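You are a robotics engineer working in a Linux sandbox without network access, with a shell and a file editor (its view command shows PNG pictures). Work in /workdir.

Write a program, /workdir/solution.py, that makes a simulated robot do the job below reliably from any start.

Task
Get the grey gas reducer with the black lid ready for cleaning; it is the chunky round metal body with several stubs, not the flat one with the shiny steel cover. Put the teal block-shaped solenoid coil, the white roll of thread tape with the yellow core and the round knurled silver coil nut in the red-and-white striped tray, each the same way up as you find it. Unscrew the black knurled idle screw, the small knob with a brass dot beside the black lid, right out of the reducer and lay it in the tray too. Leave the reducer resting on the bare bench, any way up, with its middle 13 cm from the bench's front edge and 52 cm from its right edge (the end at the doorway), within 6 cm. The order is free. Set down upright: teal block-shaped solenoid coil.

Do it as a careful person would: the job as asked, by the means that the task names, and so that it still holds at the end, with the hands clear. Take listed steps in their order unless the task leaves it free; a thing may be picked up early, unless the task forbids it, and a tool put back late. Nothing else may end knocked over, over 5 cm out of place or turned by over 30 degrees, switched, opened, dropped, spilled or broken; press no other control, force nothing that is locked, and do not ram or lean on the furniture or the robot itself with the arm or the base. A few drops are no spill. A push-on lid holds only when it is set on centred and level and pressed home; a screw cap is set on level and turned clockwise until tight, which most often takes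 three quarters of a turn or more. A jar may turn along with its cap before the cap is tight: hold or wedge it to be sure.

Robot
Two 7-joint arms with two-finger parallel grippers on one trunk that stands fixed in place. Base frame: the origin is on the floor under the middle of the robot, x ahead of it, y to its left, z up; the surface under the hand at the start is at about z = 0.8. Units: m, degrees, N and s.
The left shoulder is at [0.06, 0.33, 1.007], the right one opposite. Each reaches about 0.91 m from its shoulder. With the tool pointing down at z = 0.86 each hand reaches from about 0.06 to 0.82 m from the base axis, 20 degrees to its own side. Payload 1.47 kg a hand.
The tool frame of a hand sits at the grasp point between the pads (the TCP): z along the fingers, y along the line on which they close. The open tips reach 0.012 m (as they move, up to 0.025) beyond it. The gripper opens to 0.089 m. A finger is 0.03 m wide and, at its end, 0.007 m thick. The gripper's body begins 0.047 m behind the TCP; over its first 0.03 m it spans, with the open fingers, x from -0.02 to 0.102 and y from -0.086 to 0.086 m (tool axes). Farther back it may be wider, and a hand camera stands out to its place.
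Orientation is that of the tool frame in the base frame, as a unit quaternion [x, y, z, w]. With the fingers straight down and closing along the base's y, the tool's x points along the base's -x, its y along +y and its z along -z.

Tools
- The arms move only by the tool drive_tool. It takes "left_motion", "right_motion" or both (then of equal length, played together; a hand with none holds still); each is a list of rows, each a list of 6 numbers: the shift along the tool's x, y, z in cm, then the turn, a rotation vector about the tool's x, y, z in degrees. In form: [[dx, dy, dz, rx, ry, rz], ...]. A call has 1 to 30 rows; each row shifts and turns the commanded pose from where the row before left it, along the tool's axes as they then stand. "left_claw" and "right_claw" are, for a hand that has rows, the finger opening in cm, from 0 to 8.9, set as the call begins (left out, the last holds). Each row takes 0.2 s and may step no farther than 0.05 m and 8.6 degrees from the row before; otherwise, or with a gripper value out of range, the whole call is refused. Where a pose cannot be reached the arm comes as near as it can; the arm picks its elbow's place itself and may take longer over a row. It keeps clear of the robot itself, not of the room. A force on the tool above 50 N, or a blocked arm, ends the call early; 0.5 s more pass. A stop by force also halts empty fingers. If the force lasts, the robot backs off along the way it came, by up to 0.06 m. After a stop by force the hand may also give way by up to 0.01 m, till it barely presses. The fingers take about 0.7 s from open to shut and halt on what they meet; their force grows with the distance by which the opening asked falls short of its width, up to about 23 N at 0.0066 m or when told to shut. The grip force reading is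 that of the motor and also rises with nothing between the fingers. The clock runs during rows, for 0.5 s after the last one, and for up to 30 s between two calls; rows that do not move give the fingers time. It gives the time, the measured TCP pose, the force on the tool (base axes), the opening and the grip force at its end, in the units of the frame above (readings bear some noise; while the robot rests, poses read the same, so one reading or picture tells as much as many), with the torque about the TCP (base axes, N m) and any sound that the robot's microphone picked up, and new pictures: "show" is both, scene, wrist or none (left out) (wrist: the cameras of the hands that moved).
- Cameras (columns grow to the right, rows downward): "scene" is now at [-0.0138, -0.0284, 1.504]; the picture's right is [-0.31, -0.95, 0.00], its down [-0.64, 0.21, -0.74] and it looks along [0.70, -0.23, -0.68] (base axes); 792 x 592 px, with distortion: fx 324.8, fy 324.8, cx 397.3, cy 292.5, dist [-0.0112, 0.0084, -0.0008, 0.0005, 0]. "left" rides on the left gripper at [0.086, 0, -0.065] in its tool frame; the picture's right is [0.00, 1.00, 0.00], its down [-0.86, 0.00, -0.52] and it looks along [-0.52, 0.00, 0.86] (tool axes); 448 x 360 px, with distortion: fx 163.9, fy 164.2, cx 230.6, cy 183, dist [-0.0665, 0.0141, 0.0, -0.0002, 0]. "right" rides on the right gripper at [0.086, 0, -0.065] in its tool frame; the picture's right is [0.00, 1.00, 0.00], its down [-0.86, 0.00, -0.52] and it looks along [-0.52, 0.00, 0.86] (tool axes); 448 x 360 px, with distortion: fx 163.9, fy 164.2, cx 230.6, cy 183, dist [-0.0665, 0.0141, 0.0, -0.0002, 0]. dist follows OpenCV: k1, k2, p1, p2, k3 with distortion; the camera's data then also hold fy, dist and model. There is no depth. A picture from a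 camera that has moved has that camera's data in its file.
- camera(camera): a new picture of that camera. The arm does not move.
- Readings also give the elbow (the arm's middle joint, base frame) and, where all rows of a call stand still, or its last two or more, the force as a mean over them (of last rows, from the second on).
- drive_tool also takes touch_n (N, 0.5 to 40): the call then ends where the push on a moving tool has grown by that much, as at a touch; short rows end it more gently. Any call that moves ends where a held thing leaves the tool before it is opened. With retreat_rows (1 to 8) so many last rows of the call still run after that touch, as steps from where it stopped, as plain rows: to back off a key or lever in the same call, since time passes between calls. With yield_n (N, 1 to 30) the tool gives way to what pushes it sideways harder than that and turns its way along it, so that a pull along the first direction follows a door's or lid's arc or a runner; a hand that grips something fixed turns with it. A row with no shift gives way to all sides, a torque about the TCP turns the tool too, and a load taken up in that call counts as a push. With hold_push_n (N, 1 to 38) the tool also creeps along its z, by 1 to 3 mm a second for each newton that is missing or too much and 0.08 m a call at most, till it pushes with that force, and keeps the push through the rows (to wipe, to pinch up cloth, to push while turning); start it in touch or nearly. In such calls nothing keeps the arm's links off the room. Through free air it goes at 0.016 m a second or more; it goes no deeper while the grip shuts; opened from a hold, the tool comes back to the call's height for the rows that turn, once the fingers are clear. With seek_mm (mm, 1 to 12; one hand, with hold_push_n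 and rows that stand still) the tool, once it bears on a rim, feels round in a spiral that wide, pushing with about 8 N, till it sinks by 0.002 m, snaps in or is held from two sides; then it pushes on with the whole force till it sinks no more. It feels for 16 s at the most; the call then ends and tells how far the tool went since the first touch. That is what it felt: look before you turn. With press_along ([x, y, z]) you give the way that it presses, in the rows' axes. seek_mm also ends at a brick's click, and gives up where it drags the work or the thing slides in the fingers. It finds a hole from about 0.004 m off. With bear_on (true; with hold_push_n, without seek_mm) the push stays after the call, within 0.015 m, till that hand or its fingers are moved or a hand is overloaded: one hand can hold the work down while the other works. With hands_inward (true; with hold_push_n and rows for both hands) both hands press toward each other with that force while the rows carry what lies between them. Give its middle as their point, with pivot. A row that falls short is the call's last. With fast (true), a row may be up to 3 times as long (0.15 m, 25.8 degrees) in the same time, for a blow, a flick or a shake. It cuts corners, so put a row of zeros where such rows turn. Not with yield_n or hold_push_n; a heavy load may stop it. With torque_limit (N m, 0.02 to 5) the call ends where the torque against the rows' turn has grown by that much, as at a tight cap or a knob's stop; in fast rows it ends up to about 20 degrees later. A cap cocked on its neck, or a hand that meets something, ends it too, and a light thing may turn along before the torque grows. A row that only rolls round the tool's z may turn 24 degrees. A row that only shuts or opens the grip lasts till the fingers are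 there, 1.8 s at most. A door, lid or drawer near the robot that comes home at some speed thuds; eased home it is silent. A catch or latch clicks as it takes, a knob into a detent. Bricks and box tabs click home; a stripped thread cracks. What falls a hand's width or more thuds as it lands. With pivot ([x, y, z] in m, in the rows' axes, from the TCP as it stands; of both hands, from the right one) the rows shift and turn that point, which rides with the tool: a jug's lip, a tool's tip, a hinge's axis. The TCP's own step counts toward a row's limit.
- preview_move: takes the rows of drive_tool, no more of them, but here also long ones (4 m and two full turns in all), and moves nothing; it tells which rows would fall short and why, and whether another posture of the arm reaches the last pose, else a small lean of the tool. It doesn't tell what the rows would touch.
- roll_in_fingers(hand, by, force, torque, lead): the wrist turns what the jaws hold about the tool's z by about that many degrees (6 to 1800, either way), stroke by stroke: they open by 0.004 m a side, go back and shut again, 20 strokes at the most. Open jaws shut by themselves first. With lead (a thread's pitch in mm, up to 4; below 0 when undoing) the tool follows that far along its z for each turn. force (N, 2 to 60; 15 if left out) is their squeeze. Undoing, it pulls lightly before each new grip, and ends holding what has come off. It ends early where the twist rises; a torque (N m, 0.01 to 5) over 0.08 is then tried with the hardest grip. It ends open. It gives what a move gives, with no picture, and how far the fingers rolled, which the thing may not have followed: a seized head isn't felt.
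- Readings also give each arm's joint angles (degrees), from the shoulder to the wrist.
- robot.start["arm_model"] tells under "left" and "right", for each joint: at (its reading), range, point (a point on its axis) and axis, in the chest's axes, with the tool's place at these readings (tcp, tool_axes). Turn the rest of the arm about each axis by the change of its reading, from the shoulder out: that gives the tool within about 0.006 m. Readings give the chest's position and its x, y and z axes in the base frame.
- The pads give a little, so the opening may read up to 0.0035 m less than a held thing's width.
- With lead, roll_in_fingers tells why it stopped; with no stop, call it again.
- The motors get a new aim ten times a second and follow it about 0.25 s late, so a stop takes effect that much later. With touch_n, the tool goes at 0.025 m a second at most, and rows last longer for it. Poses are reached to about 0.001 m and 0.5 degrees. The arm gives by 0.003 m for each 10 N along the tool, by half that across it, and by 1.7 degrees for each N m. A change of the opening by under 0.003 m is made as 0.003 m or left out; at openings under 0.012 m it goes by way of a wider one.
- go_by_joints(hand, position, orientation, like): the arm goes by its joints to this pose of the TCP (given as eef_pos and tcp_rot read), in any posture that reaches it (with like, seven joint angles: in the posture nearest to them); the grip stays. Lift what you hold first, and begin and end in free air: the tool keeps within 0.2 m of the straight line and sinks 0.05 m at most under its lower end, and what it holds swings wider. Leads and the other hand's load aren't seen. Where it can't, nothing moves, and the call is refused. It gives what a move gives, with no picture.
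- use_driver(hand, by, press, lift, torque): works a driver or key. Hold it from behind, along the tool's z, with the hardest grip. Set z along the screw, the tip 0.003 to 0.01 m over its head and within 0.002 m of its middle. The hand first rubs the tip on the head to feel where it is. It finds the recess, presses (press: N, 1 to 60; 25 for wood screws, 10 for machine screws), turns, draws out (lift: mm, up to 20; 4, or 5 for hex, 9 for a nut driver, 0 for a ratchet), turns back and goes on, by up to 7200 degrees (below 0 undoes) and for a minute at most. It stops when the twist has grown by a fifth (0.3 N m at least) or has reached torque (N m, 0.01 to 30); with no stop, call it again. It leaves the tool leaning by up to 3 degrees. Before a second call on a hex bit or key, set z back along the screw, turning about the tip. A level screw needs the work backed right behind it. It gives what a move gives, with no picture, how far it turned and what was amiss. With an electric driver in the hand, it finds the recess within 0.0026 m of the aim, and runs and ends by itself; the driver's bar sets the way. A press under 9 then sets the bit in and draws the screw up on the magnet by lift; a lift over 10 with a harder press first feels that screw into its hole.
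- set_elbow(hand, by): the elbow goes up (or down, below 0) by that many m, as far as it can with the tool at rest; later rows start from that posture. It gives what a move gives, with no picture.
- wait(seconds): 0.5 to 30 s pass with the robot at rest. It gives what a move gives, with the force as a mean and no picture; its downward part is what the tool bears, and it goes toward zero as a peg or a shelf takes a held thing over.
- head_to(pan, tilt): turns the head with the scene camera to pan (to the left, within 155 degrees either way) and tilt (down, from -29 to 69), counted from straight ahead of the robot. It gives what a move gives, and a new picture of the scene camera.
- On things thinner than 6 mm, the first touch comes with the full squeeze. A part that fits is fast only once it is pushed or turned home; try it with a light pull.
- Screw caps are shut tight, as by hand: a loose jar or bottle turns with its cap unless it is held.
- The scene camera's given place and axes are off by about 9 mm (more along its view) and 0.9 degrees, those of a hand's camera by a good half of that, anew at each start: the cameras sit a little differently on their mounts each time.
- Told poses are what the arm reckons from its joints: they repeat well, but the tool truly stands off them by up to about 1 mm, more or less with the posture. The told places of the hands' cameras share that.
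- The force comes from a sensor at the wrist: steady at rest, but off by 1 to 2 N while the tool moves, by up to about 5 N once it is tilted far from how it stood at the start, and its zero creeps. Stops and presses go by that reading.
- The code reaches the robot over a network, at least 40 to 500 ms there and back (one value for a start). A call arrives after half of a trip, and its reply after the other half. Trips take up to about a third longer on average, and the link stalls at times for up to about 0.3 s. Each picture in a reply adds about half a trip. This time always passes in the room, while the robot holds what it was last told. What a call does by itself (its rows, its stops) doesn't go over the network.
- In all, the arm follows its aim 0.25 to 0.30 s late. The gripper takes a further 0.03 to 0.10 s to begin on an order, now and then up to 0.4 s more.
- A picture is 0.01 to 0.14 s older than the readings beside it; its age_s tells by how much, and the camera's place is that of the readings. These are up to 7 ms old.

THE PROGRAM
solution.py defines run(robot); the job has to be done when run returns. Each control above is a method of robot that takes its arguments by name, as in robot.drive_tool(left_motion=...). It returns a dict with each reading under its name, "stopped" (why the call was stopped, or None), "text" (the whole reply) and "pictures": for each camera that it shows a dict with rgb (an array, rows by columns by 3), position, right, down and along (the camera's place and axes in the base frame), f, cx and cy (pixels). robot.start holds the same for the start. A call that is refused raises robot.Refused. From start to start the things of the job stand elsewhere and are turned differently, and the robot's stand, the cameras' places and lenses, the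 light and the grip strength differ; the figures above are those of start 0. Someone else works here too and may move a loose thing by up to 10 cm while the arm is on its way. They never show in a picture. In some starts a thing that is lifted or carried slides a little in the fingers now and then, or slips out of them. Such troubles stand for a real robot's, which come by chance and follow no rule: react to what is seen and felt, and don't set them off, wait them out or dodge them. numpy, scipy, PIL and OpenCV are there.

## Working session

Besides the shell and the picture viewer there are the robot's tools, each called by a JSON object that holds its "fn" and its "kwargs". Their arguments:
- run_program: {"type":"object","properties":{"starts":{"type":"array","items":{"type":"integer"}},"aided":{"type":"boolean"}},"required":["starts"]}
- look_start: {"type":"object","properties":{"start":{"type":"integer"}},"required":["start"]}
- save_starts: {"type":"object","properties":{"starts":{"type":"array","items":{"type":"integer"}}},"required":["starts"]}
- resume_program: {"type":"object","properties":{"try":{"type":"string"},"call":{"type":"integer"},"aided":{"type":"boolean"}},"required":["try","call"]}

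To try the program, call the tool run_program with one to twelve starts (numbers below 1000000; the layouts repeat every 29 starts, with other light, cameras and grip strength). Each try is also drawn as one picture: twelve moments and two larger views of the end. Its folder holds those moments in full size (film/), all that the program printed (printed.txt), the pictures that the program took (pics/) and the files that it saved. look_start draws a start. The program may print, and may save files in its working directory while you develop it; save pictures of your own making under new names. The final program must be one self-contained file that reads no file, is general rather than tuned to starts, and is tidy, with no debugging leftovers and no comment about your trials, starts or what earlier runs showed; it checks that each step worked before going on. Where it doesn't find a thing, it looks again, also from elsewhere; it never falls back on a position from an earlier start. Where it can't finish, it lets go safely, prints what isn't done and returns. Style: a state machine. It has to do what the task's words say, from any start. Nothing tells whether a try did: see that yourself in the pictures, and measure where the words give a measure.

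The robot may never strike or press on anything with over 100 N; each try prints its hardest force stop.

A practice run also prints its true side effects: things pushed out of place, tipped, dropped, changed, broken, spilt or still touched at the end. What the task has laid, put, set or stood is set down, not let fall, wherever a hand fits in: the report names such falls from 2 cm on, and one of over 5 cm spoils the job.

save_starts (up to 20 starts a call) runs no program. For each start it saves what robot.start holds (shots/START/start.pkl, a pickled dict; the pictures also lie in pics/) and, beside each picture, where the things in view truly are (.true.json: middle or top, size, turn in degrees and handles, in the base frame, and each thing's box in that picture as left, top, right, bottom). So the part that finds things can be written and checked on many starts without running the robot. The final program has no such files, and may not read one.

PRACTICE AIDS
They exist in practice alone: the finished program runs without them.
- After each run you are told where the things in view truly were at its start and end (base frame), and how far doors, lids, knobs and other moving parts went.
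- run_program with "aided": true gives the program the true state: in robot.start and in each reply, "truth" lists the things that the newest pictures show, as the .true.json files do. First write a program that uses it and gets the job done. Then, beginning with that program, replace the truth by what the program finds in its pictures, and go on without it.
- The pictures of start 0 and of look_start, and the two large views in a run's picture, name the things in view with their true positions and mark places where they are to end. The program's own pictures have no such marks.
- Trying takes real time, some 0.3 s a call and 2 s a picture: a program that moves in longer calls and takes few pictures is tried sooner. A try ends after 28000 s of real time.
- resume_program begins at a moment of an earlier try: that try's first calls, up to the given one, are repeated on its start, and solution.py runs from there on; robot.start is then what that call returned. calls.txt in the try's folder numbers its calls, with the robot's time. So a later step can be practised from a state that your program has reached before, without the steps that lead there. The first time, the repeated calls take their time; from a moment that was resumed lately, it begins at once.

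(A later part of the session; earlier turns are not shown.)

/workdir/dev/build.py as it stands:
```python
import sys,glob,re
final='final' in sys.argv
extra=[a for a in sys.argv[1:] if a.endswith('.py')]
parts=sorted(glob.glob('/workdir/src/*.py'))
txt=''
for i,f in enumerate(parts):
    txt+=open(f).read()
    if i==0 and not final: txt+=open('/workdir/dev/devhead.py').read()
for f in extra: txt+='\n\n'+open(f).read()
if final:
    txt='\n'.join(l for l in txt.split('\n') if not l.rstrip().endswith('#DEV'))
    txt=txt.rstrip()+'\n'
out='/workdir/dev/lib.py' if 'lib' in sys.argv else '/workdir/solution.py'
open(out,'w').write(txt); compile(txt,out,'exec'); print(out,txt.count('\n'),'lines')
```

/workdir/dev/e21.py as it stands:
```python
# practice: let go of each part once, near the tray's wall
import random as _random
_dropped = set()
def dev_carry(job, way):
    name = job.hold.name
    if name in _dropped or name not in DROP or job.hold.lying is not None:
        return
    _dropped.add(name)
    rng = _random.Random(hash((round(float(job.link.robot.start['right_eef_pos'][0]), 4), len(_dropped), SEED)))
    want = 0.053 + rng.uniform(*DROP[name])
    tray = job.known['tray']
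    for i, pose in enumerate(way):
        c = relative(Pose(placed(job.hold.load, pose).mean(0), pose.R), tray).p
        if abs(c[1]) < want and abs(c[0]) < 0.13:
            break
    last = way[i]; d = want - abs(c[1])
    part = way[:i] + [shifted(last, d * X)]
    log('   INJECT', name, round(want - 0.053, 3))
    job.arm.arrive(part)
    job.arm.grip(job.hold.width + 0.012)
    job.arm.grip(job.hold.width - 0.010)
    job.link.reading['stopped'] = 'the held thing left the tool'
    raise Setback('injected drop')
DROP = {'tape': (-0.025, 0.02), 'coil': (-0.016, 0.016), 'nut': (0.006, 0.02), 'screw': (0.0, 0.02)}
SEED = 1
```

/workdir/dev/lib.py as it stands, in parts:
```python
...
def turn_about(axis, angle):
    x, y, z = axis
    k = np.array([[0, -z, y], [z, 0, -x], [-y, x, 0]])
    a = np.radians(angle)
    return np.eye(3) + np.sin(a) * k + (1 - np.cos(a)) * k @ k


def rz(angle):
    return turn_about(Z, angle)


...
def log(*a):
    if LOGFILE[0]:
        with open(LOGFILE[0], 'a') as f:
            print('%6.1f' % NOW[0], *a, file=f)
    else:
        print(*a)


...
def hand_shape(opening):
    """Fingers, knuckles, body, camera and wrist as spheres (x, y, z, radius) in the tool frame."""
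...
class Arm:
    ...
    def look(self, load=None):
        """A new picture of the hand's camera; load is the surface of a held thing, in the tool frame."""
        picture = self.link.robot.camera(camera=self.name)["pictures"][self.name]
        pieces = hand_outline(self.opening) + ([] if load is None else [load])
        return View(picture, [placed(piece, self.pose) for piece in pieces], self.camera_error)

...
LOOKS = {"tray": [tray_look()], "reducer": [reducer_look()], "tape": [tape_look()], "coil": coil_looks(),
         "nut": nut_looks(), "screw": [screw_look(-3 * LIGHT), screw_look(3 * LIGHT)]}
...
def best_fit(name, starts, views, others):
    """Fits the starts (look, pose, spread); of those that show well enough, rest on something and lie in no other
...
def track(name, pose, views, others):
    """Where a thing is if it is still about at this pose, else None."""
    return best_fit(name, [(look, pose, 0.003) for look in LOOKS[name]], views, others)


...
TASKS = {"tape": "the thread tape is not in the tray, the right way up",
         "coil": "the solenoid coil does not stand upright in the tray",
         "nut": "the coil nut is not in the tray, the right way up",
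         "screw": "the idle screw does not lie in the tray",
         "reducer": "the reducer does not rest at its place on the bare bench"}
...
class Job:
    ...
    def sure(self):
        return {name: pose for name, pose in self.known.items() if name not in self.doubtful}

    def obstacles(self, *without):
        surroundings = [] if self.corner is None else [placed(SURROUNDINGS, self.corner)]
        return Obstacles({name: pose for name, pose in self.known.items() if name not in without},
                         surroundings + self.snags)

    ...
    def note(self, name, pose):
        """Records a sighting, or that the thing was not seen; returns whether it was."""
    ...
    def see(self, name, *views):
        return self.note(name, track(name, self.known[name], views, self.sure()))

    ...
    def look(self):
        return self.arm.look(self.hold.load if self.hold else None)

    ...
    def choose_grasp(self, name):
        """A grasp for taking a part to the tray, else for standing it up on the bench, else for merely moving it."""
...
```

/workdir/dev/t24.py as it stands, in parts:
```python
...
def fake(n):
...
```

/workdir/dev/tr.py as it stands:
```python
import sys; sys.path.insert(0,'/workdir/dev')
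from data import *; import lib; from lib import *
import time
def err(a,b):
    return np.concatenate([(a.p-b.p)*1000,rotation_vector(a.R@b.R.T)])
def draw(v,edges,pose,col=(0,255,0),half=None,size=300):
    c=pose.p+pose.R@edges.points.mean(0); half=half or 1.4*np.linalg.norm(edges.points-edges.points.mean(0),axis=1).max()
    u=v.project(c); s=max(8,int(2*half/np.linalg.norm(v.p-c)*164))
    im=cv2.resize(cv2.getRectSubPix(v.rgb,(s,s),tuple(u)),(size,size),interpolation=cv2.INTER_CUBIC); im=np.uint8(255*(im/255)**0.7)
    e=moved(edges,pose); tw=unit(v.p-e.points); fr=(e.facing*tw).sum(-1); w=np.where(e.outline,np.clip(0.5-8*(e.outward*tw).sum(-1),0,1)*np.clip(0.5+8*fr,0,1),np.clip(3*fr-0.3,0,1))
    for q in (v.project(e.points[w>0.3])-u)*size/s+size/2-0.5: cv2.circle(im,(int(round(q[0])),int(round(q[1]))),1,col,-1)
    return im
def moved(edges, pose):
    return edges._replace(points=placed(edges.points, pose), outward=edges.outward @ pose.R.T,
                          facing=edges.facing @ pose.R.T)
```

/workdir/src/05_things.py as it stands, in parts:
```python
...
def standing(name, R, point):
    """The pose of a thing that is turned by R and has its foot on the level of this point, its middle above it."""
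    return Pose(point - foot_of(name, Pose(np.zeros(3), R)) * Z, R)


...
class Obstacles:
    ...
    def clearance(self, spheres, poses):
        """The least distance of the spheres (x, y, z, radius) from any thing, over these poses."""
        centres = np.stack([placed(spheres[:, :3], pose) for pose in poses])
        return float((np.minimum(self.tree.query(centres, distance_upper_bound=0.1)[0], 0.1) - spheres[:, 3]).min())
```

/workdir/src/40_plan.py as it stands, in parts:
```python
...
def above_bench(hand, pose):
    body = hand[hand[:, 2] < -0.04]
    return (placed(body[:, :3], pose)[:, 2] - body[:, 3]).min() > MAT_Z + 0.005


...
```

{"fn": "run_program", "kwargs": {"starts": [19,20,21,22,23,24], "aided": true}}

```text
start 19: the program ran to its end; ended at 903 s after 455 calls; force stops 0; side effects: coil nut tipped; knurled coil nut was let fall 3 cm into its place; picture: runs/023_start19/film.png
truly, at the start (base frame, m): teal solenoid coil middle [0.595, -0.052, 0.825], turned -125.0 degrees; striped card tray top [0.41, -0.12, 0.802], turned -90.0 degrees; thread tape spool middle [0.569, 0.07, 0.813], turned -73.0 degrees; knurled coil nut middle [0.655, -0.11, 0.811], turned -90.0 degrees; black-lidded gas reducer middle [0.733, 0.032, 0.857], turned 168.0 degrees; bench front strip top [0.41, 0.23, 0.8], turned -90.0 degrees; striped card tray middle [0.41, -0.12, 0.81], turned -90.0 degrees; black knurled idle screw middle [0.657, 0.019, 0.912], turned 168.0 degrees; hex key middle [0.575, -0.181, 0.807], turned -88.0 degrees
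truly, at the end (base frame, m): teal solenoid coil middle [0.413, -0.165, 0.824], turned -180.0 degrees; striped card tray top [0.411, -0.119, 0.802], turned -90.0 degrees; thread tape spool middle [0.411, -0.118, 0.812], turned -54.0 degrees; knurled coil nut middle [0.478, -0.071, 0.81], turned -93.0 degrees; black-lidded gas reducer middle [0.412, 0.123, 0.852], turned -178.0 degrees; bench front strip top [0.41, 0.23, 0.8], turned -90.0 degrees; cotton waste wad middle [0.622, 0.708, 0.82]
truly, parts that move: pliers jaw turns from 0 (shut) to 32 (open) degrees: 0 at the start, 0 to 0 on the way, 0 at the end
Not done: the coil nut is not in the tray, the right way up.

start 20: the program ran to its end; ended at 854 s after 416 calls; force stops 0; side effects: coil tipped; picture: runs/023_start20/film.png
truly, at the start (base frame, m): teal solenoid coil middle [0.595, -0.002, 0.825], turned -125.0 degrees; striped card tray top [0.41, -0.07, 0.802], turned -90.0 degrees; thread tape spool middle [0.579, 0.087, 0.813], turned 108.0 degrees; knurled coil nut middle [0.655, -0.06, 0.811], turned -90.0 degrees; black-lidded gas reducer middle [0.733, 0.083, 0.857], turned 168.0 degrees; bench front strip top [0.41, 0.28, 0.8], turned -90.0 degrees; striped card tray middle [0.41, -0.07, 0.81], turned -90.0 degrees; black knurled idle screw middle [0.657, 0.07, 0.912], turned 168.0 degrees; hex key middle [0.575, -0.131, 0.807], turned -88.0 degrees
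truly, at the end (base frame, m): teal solenoid coil middle [0.429, 0.136, 0.818], turned 81.0 degrees; striped card tray top [0.408, -0.07, 0.802], turned -91.0 degrees; thread tape spool middle [0.409, -0.068, 0.812], turned 49.0 degrees; knurled coil nut middle [0.395, -0.012, 0.81], turned -160.0 degrees; black-lidded gas reducer middle [0.428, 0.187, 0.852], turned -177.0 degrees; bench front strip top [0.41, 0.28, 0.8], turned -90.0 degrees; cotton waste wad middle [0.622, 0.758, 0.82]; floral cloth middle [0.718, 0.428, 0.804], its own corners [[0.534, 0.634, 0.801], [0.549, 0.22, 0.801], [0.893, 0.22, 0.801], [0.877, 0.644, 0.801]], 84% lying open
truly, parts that move: pliers jaw turns from 0 (shut) to 32 (open) degrees: 0 at the start, 0 to 0 on the way, 0 at the end
Not done: the solenoid coil does not stand upright in the tray.

start 21: the program ran to its end; ended at 967 s after 422 calls; force stops 0; side effects: coil tipped; picture: runs/023_start21/film.png
truly, at the start (base frame, m): teal solenoid coil middle [0.545, -0.052, 0.825], turned -125.0 degrees; striped card tray top [0.36, -0.12, 0.802], turned -90.0 degrees; thread tape spool middle [0.521, 0.037, 0.813], turned 155.0 degrees; knurled coil nut middle [0.605, -0.11, 0.811], turned -90.0 degrees; black-lidded gas reducer middle [0.683, 0.033, 0.857], turned 168.0 degrees; bench front strip top [0.36, 0.23, 0.8], turned -90.0 degrees; striped card tray middle [0.36, -0.12, 0.81], turned -90.0 degrees; black knurled idle screw middle [0.607, 0.02, 0.912], turned 168.0 degrees; hex key middle [0.525, -0.181, 0.807], turned -88.0 degrees; green screwdriver middle [0.562, -0.266, 0.817], turned -107.0 degrees; 19 mm spanner middle [0.655, -0.237, 0.809], turned -87.0 degrees
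truly, at the end (base frame, m): teal solenoid coil middle [0.381, 0.08, 0.818], turned -111.0 degrees; striped card tray top [0.359, -0.12, 0.802], turned -90.0 degrees; thread tape spool middle [0.363, -0.118, 0.812], turned 104.0 degrees; knurled coil nut middle [0.348, -0.061, 0.81], turned -162.0 degrees; black-lidded gas reducer middle [0.377, 0.135, 0.852], turned -177.0 degrees; bench front strip top [0.36, 0.23, 0.8], turned -90.0 degrees; cotton waste wad middle [0.572, 0.708, 0.82]; floral cloth middle [0.668, 0.378, 0.804], its own corners [[0.484, 0.584, 0.801], [0.499, 0.17, 0.801], [0.843, 0.17, 0.801], [0.827, 0.594, 0.801]], 84% lying open; probe rod middle [0.734, 0.726, 0.806], slid to -0.0 (shut -0.085, open 0.0)
truly, parts that move: probe rod slides from -85 (shut) to 0 (open) mm: -0 at the start, -0 to -0 on the way, -0 at the end; pliers jaw turns from 0 (shut) to 32 (open) degrees: 0 at the start, 0 to 0 on the way, 0 at the end
Not done: the solenoid coil does not stand upright in the tray.

start 22: the program ran to its end; ended at 963 s after 443 calls; force stops 0; side effects: coil tipped; picture: runs/023_start22/film.png
truly, at the start (base frame, m): teal solenoid coil middle [0.595, -0.102, 0.825], turned -125.0 degrees; striped card tray top [0.41, -0.17, 0.802], turned -90.0 degrees; thread tape spool middle [0.575, -0.031, 0.813], turned 177.0 degrees; knurled coil nut middle [0.655, -0.16, 0.811], turned -90.0 degrees; black-lidded gas reducer middle [0.733, -0.018, 0.857], turned 168.0 degrees; bench front strip top [0.41, 0.18, 0.8], turned -90.0 degrees; striped card tray middle [0.41, -0.17, 0.81], turned -90.0 degrees; black knurled idle screw middle [0.657, -0.031, 0.912], turned 168.0 degrees; hex key middle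 [0.575, -0.231, 0.807], turned -88.0 degrees; green screwdriver middle [0.612, -0.316, 0.817], turned -107.0 degrees
truly, at the end (base frame, m): teal solenoid coil middle [0.433, 0.03, 0.818], turned 69.0 degrees; striped card tray top [0.406, -0.17, 0.802], turned -88.0 degrees; thread tape spool middle [0.409, -0.168, 0.812], turned -157.0 degrees; knurled coil nut middle [0.398, -0.102, 0.81], turned 160.0 degrees; black-lidded gas reducer middle [0.404, 0.09, 0.852], turned -177.0 degrees; bench front strip top [0.41, 0.18, 0.8], turned -90.0 degrees; cotton waste wad middle [0.622, 0.658, 0.82]
truly, parts that move: pliers jaw turns from 0 (shut) to 32 (open) degrees: 0 at the start, 0 to 0 on the way, 0 at the end
Not done: the solenoid coil does not stand upright in the tray.

start 23: the program ran to its end; ended at 509 s after 219 calls; force stops 0; side effects: coil tipped; striped tray was pushed out of place; knurled coil nut was let fall 3 cm into its place; picture: runs/023_start23/film.png
truly, at the start (base frame, m): teal solenoid coil middle [0.595, -0.002, 0.825], turned -125.0 degrees; striped card tray top [0.41, -0.07, 0.802], turned -90.0 degrees; thread tape spool middle [0.568, 0.103, 0.813], turned 108.0 degrees; knurled coil nut middle [0.655, -0.06, 0.811], turned -90.0 degrees; black-lidded gas reducer middle [0.733, 0.082, 0.857], turned 168.0 degrees; bench front strip top [0.41, 0.28, 0.8], turned -90.0 degrees; striped card tray middle [0.41, -0.07, 0.81], turned -90.0 degrees; hex key middle [0.575, -0.131, 0.807], turned -88.0 degrees; black knurled idle screw middle [0.657, 0.069, 0.912], turned 168.0 degrees; green screwdriver middle [0.612, -0.216, 0.817], turned -107.0 degrees; 19 mm spanner middle [0.705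, -0.188, 0.809], turned -87.0 degrees
truly, at the end (base frame, m): teal solenoid coil middle [0.429, 0.136, 0.818], turned 57.0 degrees; striped card tray top [0.458, 0.162, 0.834], turned -1.0 degrees; thread tape spool middle [0.468, 0.188, 0.833], turned 146.0 degrees; knurled coil nut middle [0.395, 0.214, 0.806], turned 62.0 degrees; black-lidded gas reducer middle [0.733, 0.082, 0.857], turned 168.0 degrees; bench front strip top [0.41, 0.28, 0.8], turned -90.0 degrees; cotton waste wad middle [0.622, 0.758, 0.82]; floral cloth middle [0.718, 0.428, 0.804], its own corners [[0.534, 0.634, 0.801], [0.549, 0.22, 0.801], [0.893, 0.22, 0.801], [0.877, 0.644, 0.801]], 84% lying open
Not done: the thread tape is not in the tray, the right way up.
Not done: the solenoid coil does not stand upright in the tray.
Not done: the coil nut is not in the tray, the right way up.
Not done: the idle screw does not lie in the tray.
Not done: the reducer does not rest at its place on the bare bench.

start 24: the program ran to its end; ended at 947 s after 451 calls; force stops 0; side effects: coil tipped; picture: runs/023_start24/film.png
truly, at the start (base frame, m): teal solenoid coil middle [0.595, -0.052, 0.825], turned -125.0 degrees; striped card tray top [0.41, -0.12, 0.802], turned -90.0 degrees; thread tape spool middle [0.579, 0.042, 0.813], turned -177.0 degrees; knurled coil nut middle [0.655, -0.11, 0.811], turned -90.0 degrees; black-lidded gas reducer middle [0.733, 0.032, 0.857], turned 168.0 degrees; bench front strip top [0.41, 0.23, 0.8], turned -90.0 degrees; striped card tray middle [0.41, -0.12, 0.81], turned -90.0 degrees; black knurled idle screw middle [0.657, 0.019, 0.912], turned 168.0 degrees; hex key middle [0.575, -0.181, 0.807], turned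 -88.0 degrees; green screwdriver middle [0.612, -0.266, 0.817], turned -107.0 degrees
truly, at the end (base frame, m): teal solenoid coil middle [0.428, 0.085, 0.818], turned -154.0 degrees; striped card tray top [0.409, -0.12, 0.802], turned -90.0 degrees; thread tape spool middle [0.412, -0.119, 0.812], turned -45.0 degrees; knurled coil nut middle [0.396, -0.061, 0.81], turned -132.0 degrees; black-lidded gas reducer middle [0.429, 0.101, 0.861], turned -174.0 degrees; bench front strip top [0.41, 0.23, 0.8], turned -90.0 degrees; cotton waste wad middle [0.622, 0.708, 0.82]
truly, parts that move: pliers jaw turns from 0 (shut) to 32 (open) degrees: 0 at the start, 0 to 0 on the way, 0 at the end
Not done: the solenoid coil does not stand upright in the tray.
```

```bash
cd /workdir; f(){ grep -vE 'CHOOSE|SEARCH|RECOVER|APPROACH_|PICK_|SET_DOWN|CARRY|  go |stroke|pull|shows|recover|unwind|INSPECT' runs/$1/log.txt | cut -c1-150 | sed 's/ rival.*truth/ truth/; s/ rival.*//'; }; f 023_start20 | sed -n '8,62p'; echo; f 023_start23 | sed -n '8,60p'
```

```text
  19.2    corner [ 0.282 -0.349  0.8  ] 0.0 0.69 0.71
  19.2    plan right [0.573 0.089 0.829] heading 164 lean 0 w 0.055 open 0.075  
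  51.3    saw tape 1 views 0.76/50 err [0.9 0.2 0.1] yaw 0.0 tilt 0/0 
  52.6    saw tape 1 views 0.76/50 err [1.8 0.2 0.1] yaw 0.0 tilt 0/0 
  57.9    width 0.0561 [ 0.44 -0.17  0.11]
  57.9    carry  foot 0.833 heading 164 slot [ 2.  0. 10.]
  57.9    INJECT tape -0.003
  61.9    ~ tape [0.579, 0.087, 0.813] 108.0 0 -> [0.462, -0.029, 0.841] 108.0 0
  63.8    ~ tape [0.462, -0.029, 0.841] 108.0 0 -> [0.462, -0.03, 0.829] 108.0 0
  65.8 SETBACK injected drop
  88.8    saw tape 4 views 0.67/160 err [ 1.4 -0.3 -0.3] yaw 0.0 tilt 1/0
  88.8    plan right [ 0.463 -0.029  0.845] heading 89 lean 0 w 0.055 open 0.075  
  94.0    saw tape 1 views 0.64/42 err [ 1.5 -0.3 -0.3] yaw 0.0 tilt 0/0 
  95.4    saw tape 1 views 0.63/41 err [ 1.8 -0.7 -0.3] yaw 0.0 tilt 0/0 
 100.4    width 0.0561 [-0.01 -0.27  0.25]
 100.4    carry  foot 0.833 heading 30 slot [ 2.  0. 10.]
 104.5    ~ tape [0.463, -0.029, 0.829] 108.0 1 -> [0.412, -0.069, 0.841] 49.0 1
 107.6    ~ tape [0.412, -0.069, 0.841] 49.0 1 -> [0.411, -0.068, 0.813] 49.0 1
 107.6    down True [-0.6  0.1  2.3] [ 0.8 -0.5  1.1] 0.0561
 111.0    saw tape 1 views 0.69/45 err [ 0.3 -0.2 -1.7] yaw 0.0 tilt 0/0 
 111.0    plan right [ 0.596 -0.003  0.841] heading -36 lean 30 w 0.036 open 0.056  
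 115.3    saw coil 1 views 0.64/55 err [ 0.6 -1.  -0.1] yaw -0.6 tilt 0/0 
 116.5    saw coil 1 views 0.65/59 err [ 0.8 -1.3 -0.1] yaw -0.9 tilt 0/0 
 122.3    width 0.036 [ 0.63 -0.01  0.38]
 122.3    carry  foot 0.833 heading -90 slot [-54.   0.  21.]
 122.3    INJECT coil 0.011
 126.6    ~ coil [0.595, -0.002, 0.825] -125.0 0 -> [0.476, -0.079, 0.854] -162.0 2
 128.5    ~ coil [0.476, -0.079, 0.854] -162.0 2 -> [0.478, -0.078, 0.838] -161.0 12
 130.3    ~ coil [0.478, -0.078, 0.838] -161.0 12 -> [0.473, -0.08, 0.839] -161.0 16
 130.3 SETBACK injected drop
 131.9    ~ coil [0.473, -0.08, 0.839] -161.0 16 -> [0.473, -0.081, 0.837] -159.0 25
 133.5    ~ coil [0.473, -0.081, 0.837] -159.0 25 -> [0.498, -0.072, 0.818] 4.0 90
 146.9    saw coil 4 views 0.60/67 BAD err [ 1.6 -6.3  0.2] yaw 11.3 tilt 177/90
 146.9    plan right [ 0.507 -0.076  0.839] heading 15 lean 0 w 0.040 open 0.060 bench loose
 164.1    missed coil 1 views truth [0.498, -0.072, 0.818]
 179.2    saw coil 4 views 0.58/114 BAD err [ 2.1 -5.9  0.7] yaw 101.4 tilt 89/90
 179.2    plan right [ 0.508 -0.074  0.833] heading 0 lean 0 w 0.057 open 0.077 bench loose
 195.8    saw coil 1 views 0.57/55 BAD err [ 2.5 -6.2  1. ] yaw 101.7 tilt 89/90 
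 197.0    saw coil 1 views 0.60/57 BAD err [ 2.7 -6.4  1. ] yaw 101.4 tilt 89/90 
 202.6    ~ coil [0.498, -0.072, 0.818] 4.0 90 -> [0.498, -0.073, 0.818] 16.0 90
 202.6    width 0.0537 [-0.32  0.03  1.07]
 202.6    carry bench foot 0.833 heading 0 slot [201. -18.  19.]
 208.9    ~ coil [0.498, -0.073, 0.818] 16.0 90 -> [0.429, 0.136, 0.851] 170.0 90
 212.2    ~ coil [0.429, 0.136, 0.851] 170.0 90 -> [0.429, 0.136, 0.818] -41.0 90
 212.2    down True [-0.6  0.2 -0.1] [ 0.2 -0.1  0.6] 0.0537
 214.0    ~ coil [0.429, 0.136, 0.818] -41.0 90 -> [0.429, 0.136, 0.818] 80.0 90
 215.6    saw coil 1 views 0.52/49 BAD err [ 1.8 -6.1  1. ] yaw 101.4 tilt 89/90 
 215.6    plan right [0.429 0.138 0.836] heading 105 lean 0 w 0.042 open 0.062 bench loose
 229.7    missed coil 1 views truth [0.429, 0.136, 0.818]
 246.8    saw coil 4 views 0.65/108 BAD err [ 1.2 -6.  -0.1] yaw 101.9 tilt 89/90
 246.8    plan right [ 0.656 -0.061  0.83 ] heading -90 lean 0 w 0.021 open 0.041  
 263.0    saw nut 1 views 0.68/40 err [-0.2 -0.3 -1.6] yaw 0.0 tilt 0/0 
 264.4    saw nut 1 views 0.70/41 err [ 0.3  0.5 -1.6] yaw 0.0 tilt 0/0 
 269.4    width 0.019 [ 0.66 -0.68  0.22]
 269.4    carry  foot 0.833 heading -90 slot [58. 14.  8.]

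  20.1    corner [ 0.28  -0.349  0.8  ] 0.0 0.71 0.68
  20.1    plan right [0.568 0.103 0.83 ] heading 152 lean 0 w 0.055 open 0.075  
  55.4    saw tape 1 views 0.81/53 err [0.3 0.3 0.8] yaw 0.0 tilt 0/0 
  56.9    saw tape 1 views 0.79/52 err [-0.2  0.8  0.8] yaw 0.0 tilt 0/0 
  62.1    width 0.0551 [ 0.03  0.17 -0.04]
  62.1    carry  foot 0.833 heading 150 slot [ 2.  0. 10.]
  62.1    INJECT tape -0.003
  66.1    ~ tape [0.568, 0.103, 0.814] 108.0 0 -> [0.462, -0.026, 0.841] 106.0 0
  67.9    ~ tape [0.462, -0.026, 0.841] 106.0 0 -> [0.463, -0.026, 0.829] 108.0 0
  69.8 SETBACK injected drop
  92.8    saw tape 4 views 0.73/173 err [0.5 0.3 0.1] yaw 0.0 tilt 1/0
  92.8    plan right [ 0.462 -0.026  0.845] heading 89 lean 0 w 0.055 open 0.075  
  98.1    saw tape 1 views 0.68/44 err [ 0.7 -0.1  0.1] yaw 0.0 tilt 0/0 
  99.6    saw tape 1 views 0.67/44 err [0.6 0.2 0.1] yaw 0.0 tilt 0/0 
 105.1    width 0.0559 [0.46 0.36 0.31]
 105.1    carry  foot 0.833 heading 30 slot [ 2.  0. 10.]
 109.3    ~ tape [0.463, -0.026, 0.829] 108.0 1 -> [0.412, -0.068, 0.841] 49.0 1
 112.6    ~ tape [0.412, -0.068, 0.841] 49.0 1 -> [0.412, -0.068, 0.813] 49.0 1
 112.6    down True [0.4 0.3 2.4] [0.4 0.1 0.4] 0.0559
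 116.1    saw tape 1 views 0.69/45 err [-0.8  0.  -2. ] yaw 0.0 tilt 0/0 
 116.1    plan right [ 0.595 -0.002  0.84 ] heading -36 lean 30 w 0.036 open 0.056  
 120.7    saw coil 1 views 0.65/56 err [ 0.3  0.1 -0.3] yaw 0.2 tilt 0/0 
 122.1    saw coil 1 views 0.65/57 err [ 0.4 -0.1 -0.3] yaw -0.4 tilt 0/0 
 128.2    width 0.0359 [ 0.28  0.77 -0.03]
 128.2    carry  foot 0.833 heading -90 slot [-54.   0.  21.]
 128.2    INJECT coil 0.011
 132.5    ~ coil [0.595, -0.002, 0.825] -125.0 0 -> [0.474, -0.079, 0.854] -162.0 3
 134.4    ~ coil [0.474, -0.079, 0.854] -162.0 3 -> [0.477, -0.077, 0.838] -161.0 15
 136.2    ~ coil [0.477, -0.077, 0.838] -161.0 15 -> [0.471, -0.079, 0.839] -161.0 18
 136.2 SETBACK injected drop
 137.9    ~ coil [0.471, -0.079, 0.839] -161.0 18 -> [0.471, -0.08, 0.838] -159.0 27
 139.6    ~ coil [0.471, -0.08, 0.838] -159.0 27 -> [0.498, -0.069, 0.818] 92.0 90
 153.2    saw coil 4 views 0.65/107 BAD err [ 0.  -5.1  0.3] yaw 98.9 tilt 92/90
 153.2    plan right [ 0.506 -0.069  0.834] heading 0 lean 0 w 0.056 open 0.076 bench loose
 171.0    saw coil 1 views 0.59/53 BAD err [ 0.3 -5.4  1. ] yaw 99.2 tilt 92/90 
 172.3    saw coil 1 views 0.61/58 BAD err [ 0.6 -5.2  1. ] yaw 99.7 tilt 92/90 
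 178.3    width 0.0529 [-0.27 -0.03  0.1 ]
 178.3    carry bench foot 0.833 heading 0 slot [201. -18.  19.]
 184.7    ~ coil [0.498, -0.07, 0.818] 95.0 90 -> [0.429, 0.136, 0.851] 108.0 90
 188.2    ~ coil [0.429, 0.136, 0.851] 108.0 90 -> [0.429, 0.136, 0.818] 92.0 90
 188.2    down True [-0.3  0.2  0. ] [ 0.1 -0.2 -0.2] 0.0529
 190.0    ~ coil [0.429, 0.136, 0.818] 92.0 90 -> [0.429, 0.136, 0.818] 78.0 90
 191.7    saw coil 1 views 0.55/49 BAD err [ 1.  -5.2  1. ] yaw 99.4 tilt 92/90 
 191.7    plan right [0.428 0.138 0.835] heading 105 lean 0 w 0.044 open 0.064 bench loose
 205.4    missed coil 1 views truth [0.429, 0.136, 0.818]
 222.9    saw coil 4 views 0.67/112 BAD err [ 0.7 -5.6  0.2] yaw 100.0 tilt 89/90
 222.9    plan right [0.428 0.138 0.835] heading 105 lean 0 w 0.043 open 0.063 bench loose
 240.8    missed coil 1 views truth [0.429, 0.136, 0.818]
 258.3    saw coil 4 views 0.67/113 BAD err [ 0.4 -5.4  0.3] yaw 98.7 tilt 90/90
 258.3    plan right [ 0.655 -0.059  0.83 ] heading -90 lean 0 w 0.021 open 0.041  
 274.4    saw nut 1 views 0.71/42 err [-0.4  0.5 -1.6] yaw 0.0 tilt 0/0 
 275.9    ~ nut [0.655, -0.06, 0.811] -90.0 0 -> [0.634, 0.006, 0.811] -93.0 0
 275.9    missed nut 1 views truth [0.634, 0.006, 0.811]
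```

```bash
cd /workdir; f(){ grep -vE 'CHOOSE|SEARCH|RECOVER|APPROACH_|PICK_|SET_DOWN|CARRY|  go |stroke|pull|shows|recover|unwind|INSPECT' runs/$1/log.txt | cut -c1-150 ; }; f 023_start23 | sed -n '61,100p'| sed 's/\(saw.*\) rival.*/\1/'; echo; grep -h "missed coil" runs/023*/log.txt | cut -c1-90 | awk '{print $4,$7}' | sort | uniq -c | tr '\n' ';'; echo;  f 023_start19 | awk '/INJECT nut/{p=1} p' | grep -v reducer | head -30| sed 's/\(saw.*\) rival.*/\1/'
```

```text
 277.3    ~ nut [0.634, 0.006, 0.811] -93.0 0 -> [0.632, 0.013, 0.811] -94.0 0
 291.5    saw nut 4 views 0.73/162 err [ 0.4 -0.   0.2] yaw 0.0 tilt 0/0
 291.5    plan right [0.624 0.011 0.836] heading 15 lean 45 w 0.021 open 0.041  
 301.4    saw nut 1 views 0.72/43 err [-0.6  0.1  0.2] yaw 0.0 tilt 0/0 
 302.9    saw nut 1 views 0.73/43 err [-0.7  0.1  0.2] yaw 0.0 tilt 0/0 
 308.1    ~ nut [0.632, 0.013, 0.811] -94.0 0 -> [0.634, 0.014, 0.812] -106.0 2
 308.1    width 0.0192 [0.14 0.23 0.39]
 308.1    carry  foot 0.833 heading 105 slot [54. 14.  8.]
 308.1    INJECT nut 0.01
 314.9    ~ nut [0.634, 0.014, 0.812] -106.0 2 -> [0.476, -0.006, 0.841] -43.0 9
 316.8    ~ nut [0.476, -0.006, 0.841] -43.0 9 -> [0.472, -0.011, 0.806] -45.0 0
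 318.7 SETBACK injected drop
 340.1    saw nut 4 views 0.65/145 err [ 1.   0.  -0.2] yaw 0.0 tilt 0/0
 340.1    plan right [ 0.473 -0.011  0.827] heading 90 lean 0 w 0.021 open 0.041  
 345.2    saw nut 1 views 0.63/38 err [1.4 0.2 0. ] yaw 0.0 tilt 0/0 
 346.7    saw nut 1 views 0.65/39 err [1.3 0.  0. ] yaw 0.0 tilt 0/0 
 350.1    early 1.1 [-0.3  0.   0.6]
 357.5    ~ tape [0.408, -0.069, 0.812] 49.0 0 -> [0.414, -0.068, 0.812] 49.0 0
 357.5    ~ nut [0.472, -0.011, 0.806] -45.0 0 -> [0.475, -0.009, 0.807] -30.0 1
 357.5    ~ tray [0.406, -0.071, 0.81] -90.0 0 -> [0.412, -0.071, 0.811] -90.0 0
 357.5    width 0.0218 [ 0.06 -0.03  0.03]
 357.5    carry  foot 0.833 heading 90 slot [58. 14.  8.]
 360.7    ~ tape [0.414, -0.068, 0.812] 49.0 0 -> [0.339, -0.069, 0.846] 49.0 0
 360.7    ~ nut [0.475, -0.009, 0.807] -30.0 1 -> [0.4, -0.01, 0.84] -30.0 1
 360.7    ~ tray [0.412, -0.071, 0.811] -90.0 0 -> [0.336, -0.072, 0.844] -90.0 0
 367.0    ~ tape [0.339, -0.069, 0.846] 49.0 0 -> [0.466, -0.038, 0.913] -123.0 8
 367.0    ~ nut [0.399, -0.01, 0.84] -30.0 1 -> [0.415, -0.104, 0.899] 157.0 7
 367.0    ~ tray [0.336, -0.072, 0.844] -90.0 0 -> [0.47, -0.036, 0.911] 97.0 8
 370.8    ~ tape [0.467, -0.039, 0.913] -123.0 8 -> [0.394, -0.01, 0.913] -45.0 8
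 370.8    ~ nut [0.415, -0.105, 0.899] 157.0 7 -> [0.447, -0.074, 0.899] -123.0 8
 370.8    ~ tray [0.471, -0.036, 0.911] 97.0 8 -> [0.39, -0.007, 0.912] 176.0 8
 374.5    ~ tape [0.394, -0.01, 0.913] -45.0 8 -> [0.349, -0.076, 0.912] 35.0 8
 374.5    ~ nut [0.447, -0.074, 0.899] -123.0 8 -> [0.422, -0.037, 0.899] -43.0 7
 374.5    ~ tray [0.39, -0.007, 0.912] 176.0 8 -> [0.346, -0.082, 0.911] -103.0 8
 378.2    ~ tape [0.348, -0.075, 0.913] 34.0 8 -> [0.403, -0.134, 0.913] 113.0 8
 378.2    ~ nut [0.421, -0.036, 0.9] -43.0 7 -> [0.38, -0.055, 0.9] 36.0 7
 378.2    ~ tray [0.345, -0.08, 0.912] -103.0 8 -> [0.411, -0.137, 0.912] -24.0 8
 378.2    missed tray 4 views  truth [0.41, -0.137, 0.912]
 386.7    ~ tape [0.403, -0.134, 0.913] 113.0 8 -> [0.412, -0.014, 0.914] -75.0 6
 386.7    ~ nut [0.38, -0.055, 0.899] 36.0 7 -> [0.424, -0.095, 0.9] -153.0 5

      1 1 0.37/14;      1 1 0.38/15;      1 1 0.40/16;      1 1 0.41/16;      1 1 0.42/17;      2 1 0.43/17;      2 1 0.44/17;      1 4 0.42/76;      1 4 0.43/49;
 237.0    INJECT nut 0.006
 241.4    ~ nut [0.656, -0.111, 0.812] -74.0 2 -> [0.472, -0.073, 0.841] -86.0 2
 243.3    ~ nut [0.472, -0.073, 0.841] -86.0 2 -> [0.478, -0.071, 0.81] -93.0 90
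 245.2 SETBACK injected drop
 261.4    missed nut 4 views rival 0.42/72 at [ 0.364 -0.205  0.804] truth [0.478, -0.071, 0.81]
 281.9    missed nut 4 views rival 0.38/53 at [ 0.365 -0.206  0.803] truth [0.478, -0.071, 0.81]
 281.9    POSTPONE nut
 307.9    saw nut 8 views 0.54/192 BAD err [-1.8 15.8 -1. ] yaw 0.0 tilt 0/90
 328.4 UNSCREW screw
 694.2    ~ screw [0.652, 0.001, 0.923] -172.0 60 -> [0.648, -0.021, 0.935] -172.0 60
 694.2    carry  foot 0.833 heading 90 slot [ 50. -12.  11.]
 694.2    INJECT screw 0.008
 699.3    ~ screw [0.648, -0.021, 0.935] -172.0 60 -> [0.472, -0.051, 0.851] 143.0 44
 701.2    ~ screw [0.472, -0.051, 0.851] 143.0 44 -> [0.516, -0.021, 0.809] -127.0 90
 703.1 SETBACK injected drop
 732.7    saw screw 4 views 0.53/105 err [-0.9  1.7  1.7] yaw 0.0 tilt 0/90
 732.7    plan right [ 0.528 -0.031  0.828] heading -42 lean 0 w 0.019 open 0.039  
 740.4    saw screw 1 views 0.61/32 err [-2.9  1.2  1.7] yaw 0.0 tilt 0/90
 742.0    saw screw 1 views 0.62/33 err [-3.8  1.5  1.7] yaw 0.0 tilt 0/90 
 746.0    early 1.0 [0.  0.2 1.3]
 749.0    width 0.0188 [-0.24  0.13  0.68]
 749.0    carry  foot 0.833 heading 0 slot [ 54. -16.  11.]
 752.3    ~ screw [0.516, -0.021, 0.81] -126.0 91 -> [0.423, -0.066, 0.841] -92.0 90
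 755.6    ~ screw [0.423, -0.066, 0.841] -92.0 90 -> [0.424, -0.066, 0.813] -92.0 90
 755.6    down True [-0.2 -0.3  2.4] [0.  0.1 1.3] 0.0188
 759.2    saw screw 1 views 0.59/31 err [-3.3 -1.1 -1.7] yaw 0.0 tilt 0/90 
 779.8    short 0.6 0.2 [ 0.5 -0.3  1.5] [ -25.2   74.2   69.8   81.5  -11.8   29.2 -160.4]
 781.7    width 0.0748 [1.7  0.11 2.61]
 781.7    carry bench foot 0.820 heading -177 slot [242.  -0.  52.]
 795.0    down True [-0.1  1.4 -0.5] [ 0.5  1.7 -6.8] 0.0748
```

```bash
cd /workdir; python3 - <<'E'
import sys; sys.path.insert(0,'dev'); from sub import sub
sub('05','''# A part's step is the angle between the ways in which it can be gripped, its slot the place in the tray meant for it.
Part = namedtuple("Part", "width height step slot")
PARTS = {"tape": Part(0.055, 0.016, 15, (0.002, 0.0)),
         "coil": Part(0.036, 0.039, 180, (-0.050, 0.0)),''','''# A part's step is the angle between the ways in which it can be gripped, its slot the place in the tray meant for it.
Part = namedtuple("Part", "width height step slot")
PARTS = {"tape": Part(0.055, 0.016, 15, (0.002, 0.0)),
         "coil": Part(0.036, 0.039, 90, (-0.050, 0.0)),''')
sub('40','range(0, 360, min(PARTS[name].step, 90))','range(0, 360, PARTS[name].step)')
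sub('40','''                if room > 0.001 and above_bench(hand, tool):
                    cost = 2''','''                if room > 0.001 and above_bench(hand, tool) and shuts_freely(tool, width, play, obstacles):
                    cost = 2''')
sub('40','''def seated(''','''def shuts_freely(tool, width, play, obstacles):
    """Whether nothing else would get between the fingers along with the part."""
    return all(obstacles.clearance(hand_shape(width + share * play), [tool]) > 0 for share in (0.0, 0.5))


def seated(''')
sub('35','''def track(name, pose, views, others):
    """Where a thing is if it is still about at this pose, else None."""
    return best_fit(name, [(look, pose, 0.003) for look in LOOKS[name]], views, others)''','''def track(name, pose, views, others, strictness):
    """Where a thing is if it is still about at this pose, else None."""
    looks = [look._replace(least=strictness * look.least) for look in LOOKS[name]]
    return best_fit(name, [(look, pose, 0.003) for look in looks], views, others)''')
sub('50','''    def see(self, name, *views):
        return self.note(name, track(name, self.known[name], views, self.sure()))''','''    def see(self, name, *views, strictness=1.0):
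        return self.note(name, track(name, self.known[name], views, self.sure(), strictness))''')
sub('50','if not self.see(self.task, self.look()):','if not self.see(self.task, self.look(), strictness=0.7):')
E
python3 dev/build.py lib; cd dev; cat > t30.py <<'E'
from t24 import *
from multiprocessing import Pool
LOG=[]; lib.log=lambda *a:LOG.append(str(a))
def sc(a):
    n,k,yaw,y=a; j=fake(n); att=[turn_about(X,90),turn_about(X,-90),turn_about(Y,-90),turn_about(Y,69)][k]
    j.known['tape']=standing('tape',np.eye(3),j.known['tray'].p+0.002*Z)
    j.known['coil']=standing('coil',rz(yaw)@att,j.corner.p+[0.15,y,0]); LOG.clear(); g=j.choose_grasp('coil')
    return 'X' if g is None else ('l' if 'loose' in LOG[0] else 'b' if 'bench' in LOG[0] else 't') if g.arm.side<0 else ('L' if 'loose' in LOG[0] else 'B' if 'bench' in LOG[0] else 'T')
if __name__=='__main__':
  with Pool(2) as P:
    for n in (1,18):
      for y in (0.48,0.10):
        print(n,y,*[''.join(P.map(sc,[(n,k,yaw,y) for yaw in range(0,360,30)])) for k in range(4)])
E
python3 t30.py 2>&1 | tail; for a in "screw flat out" "nut flat out" "coil side in"; do timeout 280 python3 t26.py $a 2>&1 | tail -6; done
```

```text
/workdir/dev/lib.py 1640 lines
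1 0.48 bttTTTTttttB TttttTTttTTT ttTtttTTTTtt tttttttttttt
1 0.1 tttttbtbtTtt tttTtttttttt Tttttttttttt ttttttTttttt
18 0.48 bttttttttttB tttttTTTtttt ttTttttttttt ttttttttTttt
18 0.1 tttttbtbtTtt TbTTlttttttt Tttttttttttt ttttttTttttt
['screw', 'flat', 'out'] 40 / 40 tray/bench/loose [29, 3, 8] left 0 tight 6 widths {0.019: 20, 0.032: 13, 0.027: 1, 0.022: 1, 0.034: 4, 0.029: 1} t 2.4
['nut', 'flat', 'out'] 40 / 40 tray/bench/loose [40, 0, 0] left 0 tight 0 widths {0.021: 40} t 1.4
['coil', 'side', 'in'] 25 / 25 tray/bench/loose [11, 0, 14] left 0 tight 4 widths {0.042: 6, 0.036: 8, 0.039: 2, 0.051: 3, 0.04: 1, 0.038: 2, 0.041: 2, 0.037: 1} t 7.7
```

```bash
cd /workdir; cat > dev/e22.py <<'E'
del TASKS['screw'], TASKS['reducer']
E
python3 dev/build.py dev/e21.py dev/e22.py; cat > dev/f.sh <<'E'
#!/bin/bash
# f.sh RUN [from-regex] [lines]
grep -vE 'CHOOSE|SEARCH|RECOVER|APPROACH_|PICK_|SET_DOWN|CARRY|  go |stroke|pull|shows|recover|unwind|INSPECT|UNSCREW|GRIP_' /workdir/runs/$1/log.txt | awk "/${2:-.}/{p=1} p" | sed 's/\(saw.*\) rival.*/\1/; s/  */ /g' | cut -c1-140 | head -${3:-60}
E
chmod +x dev/f.sh
```

```text
/workdir/solution.py 1670 lines
```

{"fn": "run_program", "kwargs": {"starts": [20,21,22,23,24,25], "aided": true}}

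```text
start 20: the program ran to its end; ended at 254 s after 125 calls; force stops 0; side effects: none; picture: runs/024_start20/film.png
truly, at the start (base frame, m): teal solenoid coil middle [0.595, -0.002, 0.825], turned -125.0 degrees; striped card tray top [0.41, -0.07, 0.802], turned -90.0 degrees; thread tape spool middle [0.579, 0.087, 0.813], turned 108.0 degrees; knurled coil nut middle [0.655, -0.06, 0.811], turned -90.0 degrees; black-lidded gas reducer middle [0.733, 0.083, 0.857], turned 168.0 degrees; bench front strip top [0.41, 0.28, 0.8], turned -90.0 degrees; striped card tray middle [0.41, -0.07, 0.81], turned -90.0 degrees; black knurled idle screw middle [0.657, 0.07, 0.912], turned 168.0 degrees; hex key middle [0.575, -0.131, 0.807], turned -88.0 degrees
truly, at the end (base frame, m): teal solenoid coil middle [0.412, -0.129, 0.824], turned 0.0 degrees; striped card tray top [0.41, -0.07, 0.802], turned -90.0 degrees; thread tape spool middle [0.412, -0.068, 0.812], turned 48.0 degrees; knurled coil nut middle [0.398, -0.011, 0.81], turned -160.0 degrees; black-lidded gas reducer middle [0.733, 0.083, 0.857], turned 168.0 degrees; bench front strip top [0.41, 0.28, 0.8], turned -90.0 degrees; cotton waste wad middle [0.622, 0.758, 0.82]; floral cloth middle [0.718, 0.428, 0.804], its own corners [[0.534, 0.634, 0.801], [0.549, 0.22, 0.801], [0.893, 0.22, 0.801], [0.877, 0.644, 0.801]], 84% lying open

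start 21: the program ran to its end; ended at 381 s after 159 calls; force stops 0; side effects: none; picture: runs/024_start21/film.png
truly, at the start (base frame, m): teal solenoid coil middle [0.545, -0.052, 0.825], turned -125.0 degrees; striped card tray top [0.36, -0.12, 0.802], turned -90.0 degrees; thread tape spool middle [0.521, 0.037, 0.813], turned 155.0 degrees; knurled coil nut middle [0.605, -0.11, 0.811], turned -90.0 degrees; black-lidded gas reducer middle [0.683, 0.033, 0.857], turned 168.0 degrees; bench front strip top [0.36, 0.23, 0.8], turned -90.0 degrees; striped card tray middle [0.36, -0.12, 0.81], turned -90.0 degrees; black knurled idle screw middle [0.607, 0.02, 0.912], turned 168.0 degrees; hex key middle [0.525, -0.181, 0.807], turned -88.0 degrees; green screwdriver middle [0.562, -0.266, 0.817], turned -107.0 degrees; 19 mm spanner middle [0.655, -0.237, 0.809], turned -87.0 degrees
truly, at the end (base frame, m): teal solenoid coil middle [0.364, -0.165, 0.824], turned -179.0 degrees; striped card tray top [0.356, -0.119, 0.802], turned -90.0 degrees; thread tape spool middle [0.361, -0.116, 0.812], turned -64.0 degrees; knurled coil nut middle [0.345, -0.061, 0.81], turned -158.0 degrees; black-lidded gas reducer middle [0.683, 0.033, 0.857], turned 168.0 degrees; bench front strip top [0.36, 0.23, 0.8], turned -90.0 degrees; cotton waste wad middle [0.572, 0.708, 0.82]; floral cloth middle [0.668, 0.378, 0.804], its own corners [[0.484, 0.584, 0.801], [0.499, 0.17, 0.801], [0.843, 0.17, 0.801], [0.827, 0.594, 0.801]], 84% lying open; probe rod middle [0.734, 0.726, 0.806], slid to -0.0 (shut -0.085, open 0.0)
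truly, parts that move: probe rod slides from -85 (shut) to 0 (open) mm: -0 at the start, -0 to -0 on the way, -0 at the end

start 22: the program ran to its end; ended at 480 s after 210 calls; force stops 0; side effects: coil nut tipped; striped tray was pushed out of place; picture: runs/024_start22/film.png
truly, at the start (base frame, m): teal solenoid coil middle [0.595, -0.102, 0.825], turned -125.0 degrees; striped card tray top [0.41, -0.17, 0.802], turned -90.0 degrees; thread tape spool middle [0.575, -0.031, 0.813], turned 177.0 degrees; knurled coil nut middle [0.655, -0.16, 0.811], turned -90.0 degrees; black-lidded gas reducer middle [0.733, -0.018, 0.857], turned 168.0 degrees; bench front strip top [0.41, 0.18, 0.8], turned -90.0 degrees; striped card tray middle [0.41, -0.17, 0.81], turned -90.0 degrees; black knurled idle screw middle [0.657, -0.031, 0.912], turned 168.0 degrees; hex key middle [0.575, -0.231, 0.807], turned -88.0 degrees; green screwdriver middle [0.612, -0.316, 0.817], turned -107.0 degrees
truly, at the end (base frame, m): teal solenoid coil middle [0.333, -0.225, 0.824], turned -15.0 degrees; striped card tray top [0.346, -0.171, 0.802], turned -105.0 degrees; thread tape spool middle [0.35, -0.171, 0.812], turned 180.0 degrees; knurled coil nut middle [0.35, -0.105, 0.81], turned -165.0 degrees; black-lidded gas reducer middle [0.733, -0.018, 0.857], turned 168.0 degrees; bench front strip top [0.41, 0.18, 0.8], turned -90.0 degrees; cotton waste wad middle [0.622, 0.658, 0.82]

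start 23: the program ran to its end; ended at 300 s after 139 calls; force stops 0; side effects: none; picture: runs/024_start23/film.png
truly, at the start (base frame, m): teal solenoid coil middle [0.595, -0.002, 0.825], turned -125.0 degrees; striped card tray top [0.41, -0.07, 0.802], turned -90.0 degrees; thread tape spool middle [0.568, 0.103, 0.813], turned 108.0 degrees; knurled coil nut middle [0.655, -0.06, 0.811], turned -90.0 degrees; black-lidded gas reducer middle [0.733, 0.082, 0.857], turned 168.0 degrees; bench front strip top [0.41, 0.28, 0.8], turned -90.0 degrees; striped card tray middle [0.41, -0.07, 0.81], turned -90.0 degrees; hex key middle [0.575, -0.131, 0.807], turned -88.0 degrees; black knurled idle screw middle [0.657, 0.069, 0.912], turned 168.0 degrees; green screwdriver middle [0.612, -0.216, 0.817], turned -107.0 degrees; 19 mm spanner middle [0.705, -0.188, 0.809], turned -87.0 degrees
truly, at the end (base frame, m): teal solenoid coil middle [0.41, -0.119, 0.824], turned -92.0 degrees; striped card tray top [0.406, -0.071, 0.802], turned -90.0 degrees; thread tape spool middle [0.408, -0.069, 0.812], turned 169.0 degrees; knurled coil nut middle [0.394, -0.023, 0.81], turned 8.0 degrees; black-lidded gas reducer middle [0.733, 0.082, 0.857], turned 168.0 degrees; bench front strip top [0.41, 0.28, 0.8], turned -90.0 degrees; cotton waste wad middle [0.622, 0.758, 0.82]; floral cloth middle [0.718, 0.428, 0.804], its own corners [[0.534, 0.634, 0.801], [0.549, 0.22, 0.801], [0.893, 0.22, 0.801], [0.877, 0.644, 0.801]], 84% lying open

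start 24: the program ran to its end; ended at 282 s after 130 calls; force stops 0; side effects: none; picture: runs/024_start24/film.png
truly, at the start (base frame, m): teal solenoid coil middle [0.595, -0.052, 0.825], turned -125.0 degrees; striped card tray top [0.41, -0.12, 0.802], turned -90.0 degrees; thread tape spool middle [0.579, 0.042, 0.813], turned -177.0 degrees; knurled coil nut middle [0.655, -0.11, 0.811], turned -90.0 degrees; black-lidded gas reducer middle [0.733, 0.032, 0.857], turned 168.0 degrees; bench front strip top [0.41, 0.23, 0.8], turned -90.0 degrees; striped card tray middle [0.41, -0.12, 0.81], turned -90.0 degrees; black knurled idle screw middle [0.657, 0.019, 0.912], turned 168.0 degrees; hex key middle [0.575, -0.181, 0.807], turned -88.0 degrees; green screwdriver middle [0.612, -0.266, 0.817], turned -107.0 degrees
truly, at the end (base frame, m): teal solenoid coil middle [0.41, -0.17, 0.824], turned -91.0 degrees; striped card tray top [0.409, -0.12, 0.802], turned -90.0 degrees; thread tape spool middle [0.412, -0.12, 0.812], turned -10.0 degrees; knurled coil nut middle [0.398, -0.058, 0.81], turned -162.0 degrees; black-lidded gas reducer middle [0.733, 0.032, 0.857], turned 168.0 degrees; bench front strip top [0.41, 0.23, 0.8], turned -90.0 degrees; cotton waste wad middle [0.622, 0.708, 0.82]

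start 25: the program ran to its end; ended at 292 s after 136 calls; force stops 0; side effects: none; picture: runs/024_start25/film.png
truly, at the start (base frame, m): teal solenoid coil middle [0.595, -0.002, 0.825], turned -125.0 degrees; striped card tray top [0.41, -0.07, 0.802], turned -90.0 degrees; thread tape spool middle [0.571, 0.171, 0.813], turned 116.0 degrees; knurled coil nut middle [0.655, -0.06, 0.811], turned -90.0 degrees; black-lidded gas reducer middle [0.733, 0.082, 0.857], turned 168.0 degrees; bench front strip top [0.41, 0.28, 0.8], turned -90.0 degrees; striped card tray middle [0.41, -0.07, 0.81], turned -90.0 degrees; hex key middle [0.575, -0.131, 0.807], turned -88.0 degrees; black knurled idle screw middle [0.657, 0.069, 0.912], turned 168.0 degrees; green screwdriver middle [0.612, -0.216, 0.817], turned -107.0 degrees
truly, at the end (base frame, m): teal solenoid coil middle [0.412, -0.119, 0.824], turned -90.0 degrees; striped card tray top [0.409, -0.07, 0.802], turned -90.0 degrees; thread tape spool middle [0.43, -0.048, 0.812], turned -155.0 degrees; knurled coil nut middle [0.391, -0.008, 0.81], turned -105.0 degrees; black-lidded gas reducer middle [0.733, 0.082, 0.857], turned 168.0 degrees; bench front strip top [0.41, 0.28, 0.8], turned -90.0 degrees; cotton waste wad middle [0.622, 0.758, 0.82]; floral cloth middle [0.718, 0.428, 0.804], its own corners [[0.534, 0.634, 0.801], [0.549, 0.22, 0.801], [0.893, 0.22, 0.801], [0.877, 0.644, 0.801]], 84% lying open
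```

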